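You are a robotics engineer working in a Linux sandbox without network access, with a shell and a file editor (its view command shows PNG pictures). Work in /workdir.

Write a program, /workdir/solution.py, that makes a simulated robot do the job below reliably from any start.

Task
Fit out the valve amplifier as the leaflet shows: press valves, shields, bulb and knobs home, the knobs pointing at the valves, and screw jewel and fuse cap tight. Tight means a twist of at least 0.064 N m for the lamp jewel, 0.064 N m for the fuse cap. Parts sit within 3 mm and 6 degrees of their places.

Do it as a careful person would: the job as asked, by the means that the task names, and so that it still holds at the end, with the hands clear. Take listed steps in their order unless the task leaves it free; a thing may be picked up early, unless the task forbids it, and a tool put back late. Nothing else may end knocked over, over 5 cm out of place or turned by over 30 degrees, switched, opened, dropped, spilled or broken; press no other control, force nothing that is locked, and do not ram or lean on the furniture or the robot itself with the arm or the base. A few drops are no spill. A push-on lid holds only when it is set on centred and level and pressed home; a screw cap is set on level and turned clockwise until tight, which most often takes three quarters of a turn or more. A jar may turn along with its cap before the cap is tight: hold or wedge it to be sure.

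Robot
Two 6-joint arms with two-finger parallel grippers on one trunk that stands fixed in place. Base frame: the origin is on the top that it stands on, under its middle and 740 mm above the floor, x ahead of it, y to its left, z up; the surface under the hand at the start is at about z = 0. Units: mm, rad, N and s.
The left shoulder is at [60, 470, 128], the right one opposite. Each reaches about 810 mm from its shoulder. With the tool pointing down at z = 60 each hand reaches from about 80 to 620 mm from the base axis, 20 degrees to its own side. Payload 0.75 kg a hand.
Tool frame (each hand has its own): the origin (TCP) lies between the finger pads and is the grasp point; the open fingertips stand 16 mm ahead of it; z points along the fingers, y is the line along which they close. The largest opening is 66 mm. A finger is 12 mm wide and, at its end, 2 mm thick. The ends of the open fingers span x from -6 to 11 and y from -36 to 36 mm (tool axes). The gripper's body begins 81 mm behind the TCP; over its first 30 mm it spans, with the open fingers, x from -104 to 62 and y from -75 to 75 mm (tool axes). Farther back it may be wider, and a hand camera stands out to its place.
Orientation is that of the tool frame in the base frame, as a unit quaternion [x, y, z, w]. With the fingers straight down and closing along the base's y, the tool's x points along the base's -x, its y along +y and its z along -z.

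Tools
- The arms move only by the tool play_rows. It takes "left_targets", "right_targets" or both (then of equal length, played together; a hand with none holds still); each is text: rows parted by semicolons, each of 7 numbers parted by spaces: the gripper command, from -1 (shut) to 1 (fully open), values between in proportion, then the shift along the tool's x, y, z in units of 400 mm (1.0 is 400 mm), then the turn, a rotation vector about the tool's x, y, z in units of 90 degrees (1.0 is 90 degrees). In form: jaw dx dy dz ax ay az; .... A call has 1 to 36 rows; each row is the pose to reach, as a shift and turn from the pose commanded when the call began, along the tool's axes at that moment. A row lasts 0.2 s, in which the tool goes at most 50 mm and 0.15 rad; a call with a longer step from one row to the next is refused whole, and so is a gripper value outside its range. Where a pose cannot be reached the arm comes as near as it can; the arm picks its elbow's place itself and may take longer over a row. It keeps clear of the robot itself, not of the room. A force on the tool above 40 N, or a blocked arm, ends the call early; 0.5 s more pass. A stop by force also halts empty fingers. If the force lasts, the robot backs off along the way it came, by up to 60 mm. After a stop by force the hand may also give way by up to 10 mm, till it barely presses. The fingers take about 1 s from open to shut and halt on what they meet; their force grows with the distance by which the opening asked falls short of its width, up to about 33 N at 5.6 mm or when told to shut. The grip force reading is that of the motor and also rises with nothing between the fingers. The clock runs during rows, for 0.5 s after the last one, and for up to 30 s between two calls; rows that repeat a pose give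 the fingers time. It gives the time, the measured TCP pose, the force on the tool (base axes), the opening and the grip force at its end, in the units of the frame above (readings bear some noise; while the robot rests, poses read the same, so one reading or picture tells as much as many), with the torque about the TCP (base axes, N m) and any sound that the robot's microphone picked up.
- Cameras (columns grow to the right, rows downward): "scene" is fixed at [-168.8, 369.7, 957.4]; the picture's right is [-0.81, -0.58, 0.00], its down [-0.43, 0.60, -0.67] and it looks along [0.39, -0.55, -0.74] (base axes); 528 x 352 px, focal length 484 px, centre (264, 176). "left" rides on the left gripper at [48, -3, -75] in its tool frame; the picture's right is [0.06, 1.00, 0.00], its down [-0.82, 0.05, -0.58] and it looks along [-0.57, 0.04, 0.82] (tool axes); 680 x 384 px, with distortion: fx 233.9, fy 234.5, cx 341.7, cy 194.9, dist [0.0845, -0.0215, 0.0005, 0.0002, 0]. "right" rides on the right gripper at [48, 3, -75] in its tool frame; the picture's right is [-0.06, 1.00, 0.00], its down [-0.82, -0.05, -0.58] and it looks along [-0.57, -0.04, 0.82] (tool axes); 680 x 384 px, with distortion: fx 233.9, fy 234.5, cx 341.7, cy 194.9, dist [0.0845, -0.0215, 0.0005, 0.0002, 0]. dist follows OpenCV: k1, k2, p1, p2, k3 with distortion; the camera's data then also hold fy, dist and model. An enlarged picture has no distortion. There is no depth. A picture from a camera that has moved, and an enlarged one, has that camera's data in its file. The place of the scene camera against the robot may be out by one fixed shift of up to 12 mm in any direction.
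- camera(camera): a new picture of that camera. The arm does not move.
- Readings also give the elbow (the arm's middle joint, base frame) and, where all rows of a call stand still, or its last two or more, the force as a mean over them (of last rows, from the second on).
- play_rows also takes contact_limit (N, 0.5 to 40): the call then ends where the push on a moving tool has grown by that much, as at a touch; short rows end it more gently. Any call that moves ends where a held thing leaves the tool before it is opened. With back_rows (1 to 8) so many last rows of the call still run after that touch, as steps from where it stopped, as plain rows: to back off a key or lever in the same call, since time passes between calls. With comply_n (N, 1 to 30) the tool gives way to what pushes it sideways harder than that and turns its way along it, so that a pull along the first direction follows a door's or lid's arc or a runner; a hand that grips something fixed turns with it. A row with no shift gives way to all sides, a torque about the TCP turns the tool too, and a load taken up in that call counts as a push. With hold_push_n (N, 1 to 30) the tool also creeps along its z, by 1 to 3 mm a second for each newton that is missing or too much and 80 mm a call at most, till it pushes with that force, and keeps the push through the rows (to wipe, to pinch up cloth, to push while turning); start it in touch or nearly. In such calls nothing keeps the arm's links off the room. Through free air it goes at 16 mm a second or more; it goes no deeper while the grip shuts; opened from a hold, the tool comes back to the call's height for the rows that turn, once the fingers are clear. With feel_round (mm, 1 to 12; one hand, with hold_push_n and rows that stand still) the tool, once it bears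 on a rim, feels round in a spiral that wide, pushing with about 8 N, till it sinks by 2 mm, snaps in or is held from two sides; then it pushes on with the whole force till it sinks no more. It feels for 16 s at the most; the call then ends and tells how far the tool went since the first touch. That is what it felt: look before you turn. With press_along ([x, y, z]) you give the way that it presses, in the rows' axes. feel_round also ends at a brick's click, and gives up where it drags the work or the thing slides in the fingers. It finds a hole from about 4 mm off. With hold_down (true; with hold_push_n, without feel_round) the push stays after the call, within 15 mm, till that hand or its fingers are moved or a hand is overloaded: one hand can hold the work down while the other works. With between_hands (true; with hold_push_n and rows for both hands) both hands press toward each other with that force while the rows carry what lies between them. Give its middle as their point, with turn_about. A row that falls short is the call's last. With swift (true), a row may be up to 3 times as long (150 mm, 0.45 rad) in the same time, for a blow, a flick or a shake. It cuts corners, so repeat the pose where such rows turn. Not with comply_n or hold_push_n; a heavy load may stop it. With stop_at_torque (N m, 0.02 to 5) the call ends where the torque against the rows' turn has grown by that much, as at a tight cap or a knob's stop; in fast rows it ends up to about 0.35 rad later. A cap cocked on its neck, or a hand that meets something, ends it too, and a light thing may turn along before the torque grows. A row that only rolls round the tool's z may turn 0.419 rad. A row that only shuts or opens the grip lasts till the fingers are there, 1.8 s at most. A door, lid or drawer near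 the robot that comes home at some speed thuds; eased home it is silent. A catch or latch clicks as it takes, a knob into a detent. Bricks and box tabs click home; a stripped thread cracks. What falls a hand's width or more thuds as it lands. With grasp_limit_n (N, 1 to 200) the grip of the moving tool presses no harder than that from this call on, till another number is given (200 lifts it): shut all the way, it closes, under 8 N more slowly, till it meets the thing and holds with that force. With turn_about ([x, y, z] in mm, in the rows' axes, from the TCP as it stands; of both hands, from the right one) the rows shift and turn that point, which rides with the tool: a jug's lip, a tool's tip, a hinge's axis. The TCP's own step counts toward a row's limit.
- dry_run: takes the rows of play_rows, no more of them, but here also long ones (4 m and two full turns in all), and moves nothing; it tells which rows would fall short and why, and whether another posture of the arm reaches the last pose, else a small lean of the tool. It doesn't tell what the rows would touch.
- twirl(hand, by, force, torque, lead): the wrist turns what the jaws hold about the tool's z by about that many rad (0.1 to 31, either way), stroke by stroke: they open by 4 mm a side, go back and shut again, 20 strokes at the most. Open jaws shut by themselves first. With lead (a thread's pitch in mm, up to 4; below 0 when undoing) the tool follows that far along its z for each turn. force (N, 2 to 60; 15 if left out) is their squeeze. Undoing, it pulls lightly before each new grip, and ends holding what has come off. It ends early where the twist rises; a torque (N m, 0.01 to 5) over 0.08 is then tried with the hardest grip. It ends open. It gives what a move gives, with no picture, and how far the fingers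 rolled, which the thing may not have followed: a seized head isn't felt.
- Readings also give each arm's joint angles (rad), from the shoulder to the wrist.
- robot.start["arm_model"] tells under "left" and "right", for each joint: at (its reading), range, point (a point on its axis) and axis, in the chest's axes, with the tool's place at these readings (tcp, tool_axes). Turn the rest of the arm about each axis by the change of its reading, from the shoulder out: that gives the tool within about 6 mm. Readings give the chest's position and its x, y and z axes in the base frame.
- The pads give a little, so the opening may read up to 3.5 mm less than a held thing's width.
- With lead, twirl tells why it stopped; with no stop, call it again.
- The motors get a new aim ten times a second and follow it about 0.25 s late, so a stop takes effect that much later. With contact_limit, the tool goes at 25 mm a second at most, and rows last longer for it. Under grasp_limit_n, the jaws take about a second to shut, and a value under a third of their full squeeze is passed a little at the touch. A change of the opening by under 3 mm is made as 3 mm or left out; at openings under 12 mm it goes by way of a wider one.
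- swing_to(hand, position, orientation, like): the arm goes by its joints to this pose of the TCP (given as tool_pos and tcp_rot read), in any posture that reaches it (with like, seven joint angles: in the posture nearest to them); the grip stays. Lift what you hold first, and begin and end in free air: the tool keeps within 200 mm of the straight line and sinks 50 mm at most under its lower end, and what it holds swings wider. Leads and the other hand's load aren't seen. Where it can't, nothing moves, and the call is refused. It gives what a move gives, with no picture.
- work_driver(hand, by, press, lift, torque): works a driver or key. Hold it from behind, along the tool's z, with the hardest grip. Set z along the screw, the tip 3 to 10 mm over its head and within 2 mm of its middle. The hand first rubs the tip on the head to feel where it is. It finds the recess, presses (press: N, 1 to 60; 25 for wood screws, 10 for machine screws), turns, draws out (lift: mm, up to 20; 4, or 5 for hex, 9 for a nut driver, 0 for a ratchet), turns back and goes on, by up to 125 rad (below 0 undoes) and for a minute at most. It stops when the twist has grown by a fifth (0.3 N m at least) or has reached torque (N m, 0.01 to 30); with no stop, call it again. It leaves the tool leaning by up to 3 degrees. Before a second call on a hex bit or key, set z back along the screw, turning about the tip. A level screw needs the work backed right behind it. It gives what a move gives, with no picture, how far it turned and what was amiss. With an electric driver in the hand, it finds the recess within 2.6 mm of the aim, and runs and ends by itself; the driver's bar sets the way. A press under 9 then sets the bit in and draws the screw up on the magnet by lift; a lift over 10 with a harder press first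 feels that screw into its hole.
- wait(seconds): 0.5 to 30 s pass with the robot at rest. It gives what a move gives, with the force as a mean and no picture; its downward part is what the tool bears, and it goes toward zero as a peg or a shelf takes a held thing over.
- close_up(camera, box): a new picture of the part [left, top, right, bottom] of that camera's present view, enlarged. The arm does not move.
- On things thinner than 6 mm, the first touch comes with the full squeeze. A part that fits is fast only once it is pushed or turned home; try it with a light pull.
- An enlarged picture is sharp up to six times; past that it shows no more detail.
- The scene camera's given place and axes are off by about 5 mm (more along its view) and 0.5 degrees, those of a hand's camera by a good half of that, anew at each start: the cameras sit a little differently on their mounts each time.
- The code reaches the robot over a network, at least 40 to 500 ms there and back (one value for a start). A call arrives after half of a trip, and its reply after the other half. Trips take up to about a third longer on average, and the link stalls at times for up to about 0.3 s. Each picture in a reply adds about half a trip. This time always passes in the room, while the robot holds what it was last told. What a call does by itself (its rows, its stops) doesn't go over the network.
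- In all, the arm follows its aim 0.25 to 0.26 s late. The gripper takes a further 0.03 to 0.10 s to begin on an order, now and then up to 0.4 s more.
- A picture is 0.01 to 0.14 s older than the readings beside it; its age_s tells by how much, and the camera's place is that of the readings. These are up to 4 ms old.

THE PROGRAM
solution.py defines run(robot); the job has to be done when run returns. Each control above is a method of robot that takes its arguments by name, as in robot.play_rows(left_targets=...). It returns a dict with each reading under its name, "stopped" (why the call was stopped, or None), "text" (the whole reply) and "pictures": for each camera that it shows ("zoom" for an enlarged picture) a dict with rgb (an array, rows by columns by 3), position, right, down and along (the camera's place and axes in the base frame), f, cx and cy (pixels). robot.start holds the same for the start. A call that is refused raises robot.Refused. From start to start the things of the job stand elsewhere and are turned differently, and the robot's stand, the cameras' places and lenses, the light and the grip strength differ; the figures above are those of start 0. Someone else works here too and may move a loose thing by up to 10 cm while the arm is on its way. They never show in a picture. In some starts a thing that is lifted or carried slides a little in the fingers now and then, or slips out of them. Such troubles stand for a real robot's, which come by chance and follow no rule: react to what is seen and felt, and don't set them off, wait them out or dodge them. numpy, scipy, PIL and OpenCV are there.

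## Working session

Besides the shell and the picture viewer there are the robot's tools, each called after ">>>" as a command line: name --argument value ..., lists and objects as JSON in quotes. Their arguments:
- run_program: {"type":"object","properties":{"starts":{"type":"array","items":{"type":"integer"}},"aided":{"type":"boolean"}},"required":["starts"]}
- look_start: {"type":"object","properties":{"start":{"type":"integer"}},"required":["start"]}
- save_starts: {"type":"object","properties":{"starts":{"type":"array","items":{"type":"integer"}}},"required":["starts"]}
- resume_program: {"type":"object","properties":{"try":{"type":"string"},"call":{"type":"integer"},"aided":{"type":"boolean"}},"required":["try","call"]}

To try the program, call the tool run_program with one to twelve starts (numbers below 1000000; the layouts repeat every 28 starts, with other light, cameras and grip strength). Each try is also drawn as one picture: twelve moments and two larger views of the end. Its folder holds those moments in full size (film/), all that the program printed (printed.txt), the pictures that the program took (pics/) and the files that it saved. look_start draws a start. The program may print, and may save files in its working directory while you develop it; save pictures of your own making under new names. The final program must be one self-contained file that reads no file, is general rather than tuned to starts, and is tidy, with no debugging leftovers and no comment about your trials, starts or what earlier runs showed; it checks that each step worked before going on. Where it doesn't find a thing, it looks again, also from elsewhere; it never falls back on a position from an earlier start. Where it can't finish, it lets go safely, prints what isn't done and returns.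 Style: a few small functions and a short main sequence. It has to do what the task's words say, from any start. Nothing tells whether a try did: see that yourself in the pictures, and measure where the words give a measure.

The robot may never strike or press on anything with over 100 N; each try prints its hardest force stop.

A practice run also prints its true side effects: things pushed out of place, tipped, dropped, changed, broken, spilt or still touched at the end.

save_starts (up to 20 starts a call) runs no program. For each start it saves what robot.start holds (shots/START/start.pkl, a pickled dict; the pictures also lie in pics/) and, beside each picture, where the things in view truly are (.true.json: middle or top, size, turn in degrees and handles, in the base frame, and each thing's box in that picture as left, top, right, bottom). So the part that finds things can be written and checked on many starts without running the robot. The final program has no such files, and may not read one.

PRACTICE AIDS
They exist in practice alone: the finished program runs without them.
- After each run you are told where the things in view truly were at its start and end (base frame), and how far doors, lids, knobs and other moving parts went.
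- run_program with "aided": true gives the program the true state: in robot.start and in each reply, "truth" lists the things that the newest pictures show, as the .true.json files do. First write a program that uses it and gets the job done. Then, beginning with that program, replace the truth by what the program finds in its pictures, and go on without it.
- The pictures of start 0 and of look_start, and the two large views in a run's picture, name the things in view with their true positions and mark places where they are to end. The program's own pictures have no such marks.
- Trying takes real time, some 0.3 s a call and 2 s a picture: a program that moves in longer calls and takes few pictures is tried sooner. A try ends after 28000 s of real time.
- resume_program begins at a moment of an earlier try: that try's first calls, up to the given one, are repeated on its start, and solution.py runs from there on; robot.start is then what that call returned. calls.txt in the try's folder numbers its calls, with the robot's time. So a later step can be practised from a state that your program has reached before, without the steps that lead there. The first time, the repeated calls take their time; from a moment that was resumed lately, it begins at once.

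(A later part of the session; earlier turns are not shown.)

>>> run_program --starts '[4012,4041,4070,4099,4129,4159,4188,4217,4246,4275,4304,4333]' --aided false

```text
start 4012: the program ran to its end; ended at 1217 s after 772 calls; force stops 0; side effects: none; picture: runs/052_start4012/film.png
truly, at the start (base frame, mm): glass fuse middle [353.0, -463.0, 24.0], turned -95.0 degrees; small valve middle [282.0, 10.0, 43.0], turned -92.0 degrees; valve shield middle [239.0, -507.0, 40.0], turned -95.0 degrees; small valve middle [366.0, 6.0, 43.0], turned -92.0 degrees; valve shield middle [318.0, -514.0, 40.0], turned -95.0 degrees; small valve middle [451.0, 3.0, 43.0], turned -92.0 degrees; valve shield middle [398.0, -522.0, 40.0], turned -95.0 degrees; power valve middle [284.0, 64.0, 49.0], turned -92.0 degrees; power valve middle [369.0, 60.0, 49.0], turned -92.0 degrees; rectifier valve middle [454.0, 57.0, 57.0], turned -92.0 degrees; pilot bulb middle [234.0, -452.0, 21.0], turned -95.0 degrees; lamp jewel middle [293.0, -458.0, 20.0], turned -95.0 degrees; fuse cap middle [413.0, -469.0, 17.0], turned -95.0 degrees; pointer knob middle [163.0, -180.0, 8.0], turned -61.0 degrees; pointer knob middle [244.0, -158.0, 8.0], turned -108.0 degrees; pointer knob middle [279.0, -247.0, 8.0], turned -82.0 degrees
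truly, at the end (base frame, mm): valve shield middle [378.0, -176.0, 83.0], turned -37.0 degrees; valve shield middle [378.0, -84.0, 83.0], turned -38.0 degrees; valve shield middle [378.0, -130.0, 83.0], turned -38.0 degrees; power valve middle [378.0, -229.0, 95.0], turned -122.0 degrees; power valve middle [378.0, -280.0, 94.0], turned -112.0 degrees; rectifier valve middle [379.0, -334.0, 102.0], turned -112.0 degrees; lamp jewel middle [322.0, -301.0, 73.0], turned -64.0 degrees; fuse cap middle [322.0, -343.0, 77.0], turned -65.0 degrees; pointer knob middle [325.0, -126.0, 61.0], turned -90.0 degrees; pointer knob middle [325.0, -214.0, 61.0], turned -90.0 degrees; pointer knob middle [325.0, -258.0, 61.0], turned -90.0 degrees; pointer knob middle [325.0, -82.0, 61.0], turned -90.0 degrees; pointer knob middle [325.0, -170.0, 61.0], turned -90.0 degrees; ukulele leaflet middle [617.0, 440.0, 133.0], turned -90.0 degrees; brace rest middle [198.0, 448.0, 4.0], turned -90.0 degrees; long brace middle [198.0, 325.0, 11.0], turned 0.0 degrees

start 4041: the program ran to its end; ended at 1180 s after 783 calls; force stops 0; side effects: none; picture: runs/052_start4041/film.png
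truly, at the start (base frame, mm): glass fuse middle [320.0, -409.0, 24.0], turned -100.0 degrees; small valve middle [218.0, 7.0, 43.0], turned -101.0 degrees; valve shield middle [203.0, -442.0, 40.0], turned -100.0 degrees; small valve middle [302.0, -9.0, 43.0], turned -101.0 degrees; valve shield middle [281.0, -456.0, 40.0], turned -100.0 degrees; small valve middle [385.0, -25.0, 43.0], turned -101.0 degrees; valve shield middle [360.0, -471.0, 40.0], turned -100.0 degrees; power valve middle [229.0, 60.0, 49.0], turned -101.0 degrees; power valve middle [312.0, 44.0, 49.0], turned -101.0 degrees; rectifier valve middle [396.0, 28.0, 57.0], turned -101.0 degrees; pilot bulb middle [202.0, -387.0, 21.0], turned -100.0 degrees; lamp jewel middle [261.0, -398.0, 20.0], turned -100.0 degrees; fuse cap middle [380.0, -420.0, 17.0], turned -100.0 degrees; pointer knob middle [162.0, -117.0, 8.0], turned -43.0 degrees; pointer knob middle [255.0, -155.0, 8.0], turned -138.0 degrees; pointer knob middle [196.0, -209.0, 8.0], turned -82.0 degrees
truly, at the end (base frame, mm): valve shield middle [378.0, -176.0, 83.0], turned -63.0 degrees; small valve middle [379.0, -130.0, 82.0], turned -111.0 degrees; valve shield middle [378.0, -130.0, 83.0], turned -40.0 degrees; valve shield middle [378.0, -84.0, 83.0], turned -40.0 degrees; power valve middle [378.0, -228.0, 94.0], turned -131.0 degrees; power valve middle [378.0, -280.0, 94.0], turned -103.0 degrees; rectifier valve middle [378.0, -334.0, 102.0], turned -131.0 degrees; lamp jewel middle [322.0, -301.0, 73.0], turned -91.0 degrees; fuse cap middle [322.0, -343.0, 77.0], turned -92.0 degrees; pointer knob middle [325.0, -82.0, 61.0], turned -90.0 degrees; pointer knob middle [325.0, -258.0, 61.0], turned -90.0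 degrees; pointer knob middle [325.0, -170.0, 61.0], turned -90.0 degrees; pointer knob middle [325.0, -126.0, 61.0], turned -90.0 degrees; pointer knob middle [325.0, -214.0, 61.0], turned -90.0 degrees; spares board middle [288.0, -429.0, 10.0], turned -101.0 degrees; valve block middle [307.0, 18.0, 10.0], turned -101.0 degrees

start 4070: the program ran to its end; ended at 1330 s after 778 calls; force stops 0; side effects: none; picture: runs/052_start4070/film.png
truly, at the start (base frame, mm): glass fuse middle [361.0, -418.0, 24.0], turned -90.0 degrees; small valve middle [252.0, 12.0, 43.0], turned -101.0 degrees; valve shield middle [251.0, -471.0, 40.0], turned -90.0 degrees; small valve middle [336.0, -4.0, 43.0], turned -101.0 degrees; valve shield middle [331.0, -471.0, 40.0], turned -90.0 degrees; small valve middle [419.0, -20.0, 43.0], turned -101.0 degrees; valve shield middle [411.0, -472.0, 40.0], turned -90.0 degrees; power valve middle [262.0, 65.0, 49.0], turned -101.0 degrees; power valve middle [346.0, 49.0, 49.0], turned -101.0 degrees; rectifier valve middle [429.0, 33.0, 57.0], turned -101.0 degrees; lamp jewel middle [301.0, -417.0, 20.0], turned -90.0 degrees; fuse cap middle [421.0, -418.0, 17.0], turned -90.0 degrees; pointer knob middle [209.0, -95.0, 8.0], turned -52.0 degrees; pointer knob middle [242.0, -148.0, 8.0], turned -154.0 degrees; pointer knob middle [258.0, -200.0, 8.0], turned -67.0 degrees; pointer knob middle [193.0, -193.0, 8.0], turned -13.0 degrees
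truly, at the end (base frame, mm): valve shield middle [378.0, -176.0, 83.0], turned -40.0 degrees; small valve middle [378.0, -130.0, 82.0], turned -111.0 degrees; valve shield middle [378.0, -130.0, 83.0], turned -40.0 degrees; small valve middle [378.0, -176.0, 82.0], turned -142.0 degrees; valve shield middle [378.0, -84.0, 83.0], turned -40.0 degrees; power valve middle [378.0, -280.0, 94.0], turned -121.0 degrees; power valve middle [378.0, -228.0, 94.0], turned -113.0 degrees; rectifier valve middle [378.0, -334.0, 102.0], turned -121.0 degrees; lamp jewel middle [322.0, -301.0, 73.0], turned -70.0 degrees; fuse cap middle [322.0, -343.0, 77.0], turned -98.0 degrees; pointer knob middle [325.0, -170.0, 61.0], turned -90.0 degrees; pointer knob middle [325.0, -258.0, 61.0], turned -90.0 degrees; pointer knob middle [325.0, -214.0, 61.0], turned -90.0 degrees; pointer knob middle [325.0, -82.0, 61.0], turned -90.0 degrees; pointer knob middle [325.0, -126.0, 61.0], turned -90.0 degrees; valve block middle [340.0, 24.0, 10.0], turned -101.0 degrees
knob: it is not where it was seen

start 4099: the program ran to its end; ended at 1286 s after 775 calls; force stops 0; side effects: none; picture: runs/052_start4099/film.png
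truly, at the start (base frame, mm): glass fuse middle [388.0, -401.0, 24.0], turned -82.0 degrees; small valve middle [180.0, 20.0, 43.0], turned -89.0 degrees; valve shield middle [286.0, -469.0, 40.0], turned -82.0 degrees; small valve middle [265.0, 21.0, 43.0], turned -89.0 degrees; valve shield middle [366.0, -458.0, 40.0], turned -82.0 degrees; small valve middle [350.0, 23.0, 43.0], turned -89.0 degrees; valve shield middle [445.0, -447.0, 40.0], turned -82.0 degrees; power valve middle [180.0, 74.0, 49.0], turned -89.0 degrees; power valve middle [265.0, 75.0, 49.0], turned -89.0 degrees; rectifier valve middle [350.0, 77.0, 57.0], turned -89.0 degrees; pilot bulb middle [269.0, -417.0, 21.0], turned -82.0 degrees; lamp jewel middle [328.0, -409.0, 20.0], turned -82.0 degrees; fuse cap middle [447.0, -392.0, 17.0], turned -82.0 degrees; pointer knob middle [147.0, -220.0, 8.0], turned -91.0 degrees; pointer knob middle [193.0, -111.0, 8.0], turned -153.0 degrees; pointer knob middle [225.0, -201.0, 8.0], turned -81.0 degrees
truly, at the end (base frame, mm): valve shield middle [378.0, -84.0, 83.0], turned -37.0 degrees; valve shield middle [378.0, -130.0, 83.0], turned -38.0 degrees; small valve middle [378.0, -176.0, 82.0], turned -99.0 degrees; valve shield middle [378.0, -176.0, 83.0], turned -75.0 degrees; power valve middle [378.0, -228.0, 94.0], turned -130.0 degrees; power valve middle [378.0, -281.0, 95.0], turned -109.0 degrees; rectifier valve middle [377.0, -334.0, 102.0], turned -119.0 degrees; lamp jewel middle [322.0, -301.0, 73.0], turned -61.0 degrees; fuse cap middle [322.0, -343.0, 77.0], turned -132.0 degrees; pointer knob middle [325.0, -170.0, 61.0], turned -90.0 degrees; pointer knob middle [325.0, -258.0, 61.0], turned -90.0 degrees; pointer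 knob middle [325.0, -126.0, 61.0], turned -90.0 degrees; pointer knob middle [325.0, -82.0, 61.0], turned -89.0 degrees; pointer knob middle [325.0, -214.0, 61.0], turned -90.0 degrees; middle brace middle [198.0, 475.0, 11.0], turned 0.0 degrees; brace rest middle [198.0, 448.0, 4.0], turned -90.0 degrees

start 4129: the program ran to its end; ended at 1281 s after 783 calls; force stops 0; side effects: none; picture: runs/052_start4129/film.png
truly, at the start (base frame, mm): glass fuse middle [329.0, -455.0, 24.0], turned -88.0 degrees; small valve middle [261.0, 19.0, 43.0], turned -100.0 degrees; valve shield middle [221.0, -512.0, 40.0], turned -88.0 degrees; small valve middle [345.0, 4.0, 43.0], turned -100.0 degrees; valve shield middle [301.0, -510.0, 40.0], turned -88.0 degrees; small valve middle [429.0, -11.0, 43.0], turned -100.0 degrees; valve shield middle [381.0, -507.0, 40.0], turned -88.0 degrees; power valve middle [271.0, 72.0, 49.0], turned -100.0 degrees; power valve middle [355.0, 57.0, 49.0], turned -100.0 degrees; rectifier valve middle [438.0, 42.0, 57.0], turned -100.0 degrees; lamp jewel middle [269.0, -457.0, 20.0], turned -88.0 degrees; fuse cap middle [389.0, -453.0, 17.0], turned -88.0 degrees; pointer knob middle [279.0, -206.0, 8.0], turned -33.0 degrees; pointer knob middle [239.0, -134.0, 8.0], turned -143.0 degrees; pointer knob middle [220.0, -208.0, 8.0], turned -52.0 degrees; pointer knob middle [186.0, -264.0, 8.0], turned -1.0 degrees
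truly, at the end (base frame, mm): valve shield middle [378.0, -176.0, 83.0], turned -42.0 degrees; small valve middle [378.0, -130.0, 82.0], turned -110.0 degrees; valve shield middle [378.0, -84.0, 83.0], turned -41.0 degrees; small valve middle [378.0, -176.0, 82.0], turned -130.0 degrees; valve shield middle [378.0, -130.0, 83.0], turned -41.0 degrees; power valve middle [378.0, -228.0, 94.0], turned -130.0 degrees; power valve middle [378.0, -280.0, 94.0], turned -120.0 degrees; rectifier valve middle [378.0, -334.0, 102.0], turned -120.0 degrees; lamp jewel middle [322.0, -301.0, 73.0], turned -58.0 degrees; fuse cap middle [322.0, -343.0, 77.0], turned -59.0 degrees; pointer knob middle [325.0, -258.0, 61.0], turned -91.0 degrees; pointer knob middle [325.0, -214.0, 61.0], turned -90.0 degrees; pointer knob middle [325.0, -82.0, 61.0], turned -90.0 degrees; pointer knob middle [325.0, -126.0, 61.0], turned -90.0 degrees; pointer knob middle [325.0, -170.0, 61.0], turned -90.0 degrees; brace rest middle [198.0, 448.0, 4.0], turned -90.0 degrees

start 4159: the program ran to its end; ended at 1117 s after 792 calls; force stops 0; side effects: none; picture: runs/052_start4159/film.png
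truly, at the start (base frame, mm): glass fuse middle [372.0, -423.0, 24.0], turned -95.0 degrees; small valve middle [277.0, -26.0, 43.0], turned -77.0 degrees; valve shield middle [258.0, -468.0, 40.0], turned -95.0 degrees; small valve middle [360.0, -8.0, 43.0], turned -77.0 degrees; valve shield middle [338.0, -475.0, 40.0], turned -95.0 degrees; small valve middle [443.0, 11.0, 43.0], turned -77.0 degrees; valve shield middle [417.0, -481.0, 40.0], turned -95.0 degrees; power valve middle [265.0, 26.0, 49.0], turned -77.0 degrees; power valve middle [348.0, 45.0, 49.0], turned -77.0 degrees; rectifier valve middle [431.0, 63.0, 57.0], turned -77.0 degrees; pilot bulb middle [252.0, -413.0, 21.0], turned -95.0 degrees; lamp jewel middle [312.0, -418.0, 20.0], turned -95.0 degrees; fuse cap middle [432.0, -428.0, 17.0], turned -95.0 degrees; pointer knob middle [176.0, -75.0, 8.0], turned -39.0 degrees; pointer knob middle [266.0, -149.0, 8.0], turned -138.0 degrees; pointer knob middle [194.0, -195.0, 8.0], turned -55.0 degrees
truly, at the end (base frame, mm): valve shield middle [378.0, -84.0, 83.0], turned -42.0 degrees; valve shield middle [378.0, -130.0, 83.0], turned -41.0 degrees; valve shield middle [378.0, -176.0, 83.0], turned -41.0 degrees; power valve middle [378.0, -228.0, 94.0], turned -107.0 degrees; power valve middle [378.0, -280.0, 94.0], turned -87.0 degrees; rectifier valve middle [378.0, -333.0, 102.0], turned -108.0 degrees; lamp jewel middle [322.0, -301.0, 73.0], turned -74.0 degrees; fuse cap middle [322.0, -343.0, 77.0], turned -61.0 degrees; pointer knob middle [325.0, -126.0, 61.0], turned -90.0 degrees; pointer knob middle [325.0, -258.0, 61.0], turned -90.0 degrees; pointer knob middle [325.0, -170.0, 61.0], turned -90.0 degrees; pointer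 knob middle [325.0, -82.0, 61.0], turned -90.0 degrees; pointer knob middle [325.0, -214.0, 61.0], turned -90.0 degrees; ukulele leaflet middle [617.0, 440.0, 133.0], turned -90.0 degrees; valve block middle [354.0, 20.0, 10.0], turned -77.0 degrees; spares board middle [342.0, -447.0, 10.0], turned -95.0 degrees
fuse cap: it is not where it was seen

start 4188: the program ran to its end; ended at 1469 s after 781 calls; force stops 0; side effects: none; picture: runs/052_start4188/film.png
truly, at the start (base frame, mm): glass fuse middle [314.0, -425.0, 24.0], turned -92.0 degrees; small valve middle [151.0, -27.0, 43.0], turned -88.0 degrees; valve shield middle [203.0, -475.0, 40.0], turned -92.0 degrees; small valve middle [236.0, -25.0, 43.0], turned -88.0 degrees; valve shield middle [283.0, -478.0, 40.0], turned -92.0 degrees; small valve middle [321.0, -23.0, 43.0], turned -88.0 degrees; valve shield middle [363.0, -480.0, 40.0], turned -92.0 degrees; power valve middle [149.0, 27.0, 49.0], turned -88.0 degrees; power valve middle [234.0, 29.0, 49.0], turned -88.0 degrees; rectifier valve middle [319.0, 31.0, 57.0], turned -88.0 degrees; pilot bulb middle [194.0, -421.0, 21.0], turned -92.0 degrees; lamp jewel middle [254.0, -423.0, 20.0], turned -92.0 degrees; fuse cap middle [374.0, -426.0, 17.0], turned -92.0 degrees; pointer knob middle [234.0, -87.0, 8.0], turned -63.0 degrees; pointer knob middle [258.0, -145.0, 8.0], turned -134.0 degrees; pointer knob middle [235.0, -192.0, 8.0], turned -83.0 degrees
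truly, at the end (base frame, mm): valve shield middle [378.0, -176.0, 83.0], turned -31.0 degrees; small valve middle [378.0, -130.0, 82.0], turned -109.0 degrees; valve shield middle [378.0, -84.0, 83.0], turned -41.0 degrees; valve shield middle [378.0, -130.0, 83.0], turned -41.0 degrees; power valve middle [378.0, -228.0, 94.0], turned -129.0 degrees; power valve middle [378.0, -280.0, 94.0], turned -98.0 degrees; rectifier valve middle [378.0, -334.0, 102.0], turned -109.0 degrees; lamp jewel middle [322.0, -301.0, 73.0], turned -82.0 degrees; fuse cap middle [322.0, -343.0, 77.0], turned -82.0 degrees; pointer knob middle [325.0, -126.0, 61.0], turned -90.0 degrees; pointer knob middle [325.0, -258.0, 61.0], turned -90.0 degrees; pointer knob middle [325.0, -170.0, 61.0], turned -90.0 degrees; pointer knob middle [325.0, -82.0, 61.0], turned -90.0 degrees; pointer knob middle [325.0, -214.0, 61.0], turned -90.0 degrees; valve block middle [235.0, 3.0, 10.0], turned -88.0 degrees; spares board middle [286.0, -450.0, 10.0], turned -92.0 degrees

start 4217: the program ran to its end; ended at 1433 s after 768 calls; force stops 0; side effects: none; picture: runs/052_start4217/film.png
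truly, at the start (base frame, mm): glass fuse middle [377.0, -426.0, 24.0], turned -82.0 degrees; small valve middle [292.0, 14.0, 43.0], turned -90.0 degrees; valve shield middle [275.0, -495.0, 40.0], turned -82.0 degrees; small valve middle [377.0, 15.0, 43.0], turned -90.0 degrees; valve shield middle [354.0, -484.0, 40.0], turned -82.0 degrees; small valve middle [461.0, 16.0, 43.0], turned -90.0 degrees; valve shield middle [434.0, -472.0, 40.0], turned -82.0 degrees; power valve middle [291.0, 68.0, 49.0], turned -90.0 degrees; power valve middle [376.0, 69.0, 49.0], turned -90.0 degrees; rectifier valve middle [461.0, 70.0, 57.0], turned -90.0 degrees; pilot bulb middle [258.0, -443.0, 21.0], turned -82.0 degrees; lamp jewel middle [317.0, -434.0, 20.0], turned -82.0 degrees; fuse cap middle [436.0, -418.0, 17.0], turned -82.0 degrees; pointer knob middle [216.0, -48.0, 8.0], turned -75.0 degrees; pointer knob middle [239.0, -128.0, 8.0], turned -103.0 degrees; pointer knob middle [248.0, -208.0, 8.0], turned -83.0 degrees
truly, at the end (base frame, mm): valve shield middle [378.0, -176.0, 83.0], turned -22.0 degrees; small valve middle [378.0, -130.0, 82.0], turned -100.0 degrees; valve shield middle [378.0, -130.0, 83.0], turned -39.0 degrees; small valve middle [378.0, -176.0, 82.0], turned -100.0 degrees; valve shield middle [378.0, -84.0, 83.0], turned -38.0 degrees; power valve middle [378.0, -228.0, 94.0], turned -120.0 degrees; power valve middle [378.0, -280.0, 94.0], turned -110.0 degrees; rectifier valve middle [378.0, -334.0, 102.0], turned -120.0 degrees; lamp jewel middle [322.0, -301.0, 73.0], turned -62.0 degrees; fuse cap middle [322.0, -343.0, 77.0], turned -44.0 degrees; pointer knob middle [325.0, -126.0, 61.0], turned -90.0 degrees; pointer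 knob middle [325.0, -170.0, 61.0], turned -90.0 degrees; pointer knob middle [325.0, -214.0, 61.0], turned -90.0 degrees; pointer knob middle [325.0, -82.0, 61.0], turned -90.0 degrees; pointer knob middle [325.0, -258.0, 61.0], turned -90.0 degrees; spares board middle [352.0, -457.0, 10.0], turned -82.0 degrees

start 4246: the program ran to its end; ended at 1370 s after 798 calls; force stops 0; side effects: none; picture: runs/052_start4246/film.png
truly, at the start (base frame, mm): glass fuse middle [359.0, -441.0, 24.0], turned -57.0 degrees; small valve middle [263.0, 7.0, 43.0], turned -89.0 degrees; valve shield middle [297.0, -547.0, 40.0], turned -57.0 degrees; small valve middle [348.0, 8.0, 43.0], turned -89.0 degrees; valve shield middle [364.0, -503.0, 40.0], turned -57.0 degrees; small valve middle [433.0, 9.0, 43.0], turned -89.0 degrees; valve shield middle [431.0, -459.0, 40.0], turned -57.0 degrees; power valve middle [262.0, 61.0, 49.0], turned -89.0 degrees; power valve middle [347.0, 62.0, 49.0], turned -89.0 degrees; rectifier valve middle [432.0, 63.0, 57.0], turned -89.0 degrees; pilot bulb middle [259.0, -507.0, 21.0], turned -57.0 degrees; lamp jewel middle [309.0, -474.0, 20.0], turned -57.0 degrees; fuse cap middle [409.0, -408.0, 17.0], turned -57.0 degrees; pointer knob middle [150.0, -205.0, 8.0], turned -87.0 degrees; pointer knob middle [282.0, -229.0, 8.0], turned -106.0 degrees; pointer knob middle [214.0, -129.0, 8.0], turned -51.0 degrees
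truly, at the end (base frame, mm): valve shield middle [378.0, -130.0, 83.0], turned -3.0 degrees; valve shield middle [378.0, -176.0, 83.0], turned -3.0 degrees; valve shield middle [378.0, -84.0, 83.0], turned -4.0 degrees; power valve middle [378.0, -228.0, 94.0], turned -119.0 degrees; power valve middle [378.0, -280.0, 94.0], turned -110.0 degrees; rectifier valve middle [379.0, -334.0, 102.0], turned -119.0 degrees; lamp jewel middle [322.0, -301.0, 73.0], turned -26.0 degrees; fuse cap middle [322.0, -343.0, 77.0], turned -66.0 degrees; pointer knob middle [325.0, -170.0, 61.0], turned -90.0 degrees; pointer knob middle [325.0, -258.0, 61.0], turned -90.0 degrees; pointer knob middle [325.0, -82.0, 61.0], turned -90.0 degrees; pointer knob middle [325.0, -126.0, 61.0], turned -90.0 degrees; pointer knob middle [325.0, -214.0, 61.0], turned -90.0 degrees; ukulele leaflet middle [617.0, 440.0, 133.0], turned -90.0 degrees; valve block middle [348.0, 36.0, 10.0], turned -89.0 degrees; spares board middle [352.0, -480.0, 10.0], turned -57.0 degrees

start 4275: the program ran to its end; ended at 1351 s after 803 calls; force stops 0; side effects: none; picture: runs/052_start4275/film.png
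truly, at the start (base frame, mm): glass fuse middle [335.0, -434.0, 24.0], turned -106.0 degrees; small valve middle [243.0, 9.0, 43.0], turned -87.0 degrees; valve shield middle [214.0, -456.0, 40.0], turned -106.0 degrees; small valve middle [328.0, 13.0, 43.0], turned -87.0 degrees; valve shield middle [292.0, -478.0, 40.0], turned -106.0 degrees; small valve middle [413.0, 18.0, 43.0], turned -87.0 degrees; valve shield middle [369.0, -499.0, 40.0], turned -106.0 degrees; power valve middle [240.0, 63.0, 49.0], turned -87.0 degrees; power valve middle [325.0, 67.0, 49.0], turned -87.0 degrees; rectifier valve middle [410.0, 71.0, 57.0], turned -87.0 degrees; pilot bulb middle [219.0, -402.0, 21.0], turned -106.0 degrees; lamp jewel middle [277.0, -418.0, 20.0], turned -106.0 degrees; fuse cap middle [393.0, -450.0, 17.0], turned -106.0 degrees; pointer knob middle [280.0, -172.0, 8.0], turned -97.0 degrees; pointer knob middle [193.0, -162.0, 8.0], turned -142.0 degrees; pointer knob middle [276.0, -276.0, 8.0], turned -70.0 degrees
truly, at the end (base frame, mm): valve shield middle [378.0, -176.0, 83.0], turned -73.0 degrees; small valve middle [378.0, -130.0, 82.0], turned -107.0 degrees; valve shield middle [378.0, -84.0, 83.0], turned -52.0 degrees; small valve middle [378.0, -176.0, 82.0], turned -97.0 degrees; valve shield middle [378.0, -130.0, 83.0], turned -38.0 degrees; power valve middle [378.0, -228.0, 94.0], turned -117.0 degrees; power valve middle [378.0, -280.0, 94.0], turned -108.0 degrees; rectifier valve middle [378.0, -334.0, 102.0], turned -117.0 degrees; lamp jewel middle [322.0, -301.0, 73.0], turned -87.0 degrees; fuse cap middle [322.0, -343.0, 77.0], turned -75.0 degrees; pointer knob middle [325.0, -258.0, 61.0], turned -90.0 degrees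; pointer knob middle [325.0, -170.0, 61.0], turned -90.0 degrees; pointer knob middle [325.0, -214.0, 61.0], turned -90.0 degrees; pointer knob middle [325.0, -82.0, 61.0], turned -90.0 degrees; pointer knob middle [325.0, -126.0, 61.0], turned -90.0 degrees; spares board middle [300.0, -452.0, 10.0], turned -106.0 degrees

start 4304: the program ran to its end; ended at 1170 s after 790 calls; force stops 0; side effects: none; picture: runs/052_start4304/film.png
truly, at the start (base frame, mm): glass fuse middle [367.0, -399.0, 24.0], turned -87.0 degrees; small valve middle [272.0, -1.0, 43.0], turned -94.0 degrees; valve shield middle [261.0, -460.0, 40.0], turned -87.0 degrees; small valve middle [357.0, -6.0, 43.0], turned -94.0 degrees; valve shield middle [341.0, -455.0, 40.0], turned -87.0 degrees; small valve middle [442.0, -11.0, 43.0], turned -94.0 degrees; valve shield middle [421.0, -450.0, 40.0], turned -87.0 degrees; power valve middle [276.0, 53.0, 49.0], turned -94.0 degrees; power valve middle [360.0, 48.0, 49.0], turned -94.0 degrees; rectifier valve middle [445.0, 43.0, 57.0], turned -94.0 degrees; pilot bulb middle [248.0, -407.0, 21.0], turned -87.0 degrees; lamp jewel middle [307.0, -403.0, 20.0], turned -87.0 degrees; fuse cap middle [427.0, -396.0, 17.0], turned -87.0 degrees; pointer knob middle [164.0, -200.0, 8.0], turned -53.0 degrees; pointer knob middle [276.0, -165.0, 8.0], turned -111.0 degrees; pointer knob middle [258.0, -208.0, 8.0], turned -87.0 degrees
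truly, at the end (base frame, mm): valve shield middle [378.0, -84.0, 83.0], turned -39.0 degrees; small valve middle [378.0, -130.0, 82.0], turned -114.0 degrees; valve shield middle [378.0, -130.0, 83.0], turned -38.0 degrees; small valve middle [378.0, -176.0, 82.0], turned -104.0 degrees; valve shield middle [378.0, -176.0, 83.0], turned -39.0 degrees; power valve middle [378.0, -228.0, 94.0], turned -123.0 degrees; power valve middle [379.0, -280.0, 94.0], turned -113.0 degrees; rectifier valve middle [379.0, -334.0, 102.0], turned -113.0 degrees; lamp jewel middle [322.0, -301.0, 73.0], turned -77.0 degrees; fuse cap middle [322.0, -343.0, 77.0], turned -114.0 degrees; pointer knob middle [325.0, -126.0, 61.0], turned -90.0 degrees; pointer knob middle [325.0, -258.0, 61.0], turned -90.0 degrees; pointer knob middle [325.0, -214.0, 61.0], turned -90.0 degrees; pointer knob middle [325.0, -82.0, 61.0], turned -90.0 degrees; pointer knob middle [325.0, -170.0, 61.0], turned -90.0 degrees; spares board middle [340.0, -428.0, 10.0], turned -87.0 degrees

start 4333: the program ran to its end; ended at 1134 s after 785 calls; force stops 0; side effects: none; picture: runs/052_start4333/film.png
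truly, at the start (base frame, mm): glass fuse middle [347.0, -440.0, 24.0], turned -65.0 degrees; small valve middle [210.0, -25.0, 43.0], turned -84.0 degrees; valve shield middle [271.0, -536.0, 40.0], turned -65.0 degrees; small valve middle [294.0, -16.0, 43.0], turned -84.0 degrees; valve shield middle [343.0, -502.0, 40.0], turned -65.0 degrees; small valve middle [379.0, -7.0, 43.0], turned -84.0 degrees; valve shield middle [415.0, -467.0, 40.0], turned -65.0 degrees; power valve middle [204.0, 29.0, 49.0], turned -84.0 degrees; power valve middle [289.0, 38.0, 49.0], turned -84.0 degrees; rectifier valve middle [373.0, 47.0, 57.0], turned -84.0 degrees; lamp jewel middle [293.0, -466.0, 20.0], turned -65.0 degrees; fuse cap middle [401.0, -414.0, 17.0], turned -65.0 degrees; pointer knob middle [205.0, -93.0, 8.0], turned -62.0 degrees; pointer knob middle [238.0, -136.0, 8.0], turned -96.0 degrees; pointer knob middle [242.0, -177.0, 8.0], turned -72.0 degrees; pointer knob middle [193.0, -283.0, 8.0], turned -48.0 degrees
truly, at the end (base frame, mm): valve shield middle [378.0, -130.0, 83.0], turned -3.0 degrees; valve shield middle [378.0, -176.0, 83.0], turned -4.0 degrees; valve shield middle [378.0, -84.0, 83.0], turned -3.0 degrees; power valve middle [378.0, -228.0, 94.0], turned -113.0 degrees; power valve middle [378.0, -281.0, 95.0], turned -103.0 degrees; rectifier valve middle [378.0, -334.0, 102.0], turned -115.0 degrees; lamp jewel middle [322.0, -301.0, 73.0], turned -33.0 degrees; fuse cap middle [322.0, -343.0, 77.0], turned -65.0 degrees; pointer knob middle [325.0, -170.0, 61.0], turned -90.0 degrees; pointer knob middle [325.0, -214.0, 61.0], turned -90.0 degrees; pointer knob middle [325.0, -126.0, 61.0], turned -90.0 degrees; pointer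 knob middle [325.0, -82.0, 61.0], turned -90.0 degrees; pointer knob middle [325.0, -258.0, 61.0], turned -90.0 degrees; ukulele leaflet middle [617.0, 440.0, 133.0], turned -90.0 degrees; valve block middle [292.0, 14.0, 10.0], turned -85.0 degrees; ukulele back middle [378.0, 708.0, 13.0], turned -180.0 degrees
```

```bash
cd /workdir; cmp solution.py dev/sol.py && echo same; wc -l solution.py; ls runs | tail -30
```

```text
same
1173 solution.py
045_start3195
045_start3224
045_start3253
045_start3282
045_start3311
046_start3036
047_start27
048_start27
049_start3019
049_start3036
049_start3107
049_start3137
049_start3195
049_start3224
049_start3253
049_start3311
050_start27
051_start27
052_start4012
052_start4041
052_start4070
052_start4099
052_start4129
052_start4159
052_start4188
052_start4217
052_start4246
052_start4275
052_start4304
052_start4333
```

```bash
cd /workdir; for s in 4070 4159; do echo == $s; cat runs/052_start$s/printed.txt; ls runs/052_start$s; ls runs/052_start$s/pics | wc -l; done
```

```text
== 4070
knob: it is not where it was seen
calls.txt
film
film.png
pics
printed.txt
solution.py
132
== 4159
fuse cap: it is not where it was seen
calls.txt
film
film.png
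pics
printed.txt
solution.py
134
```

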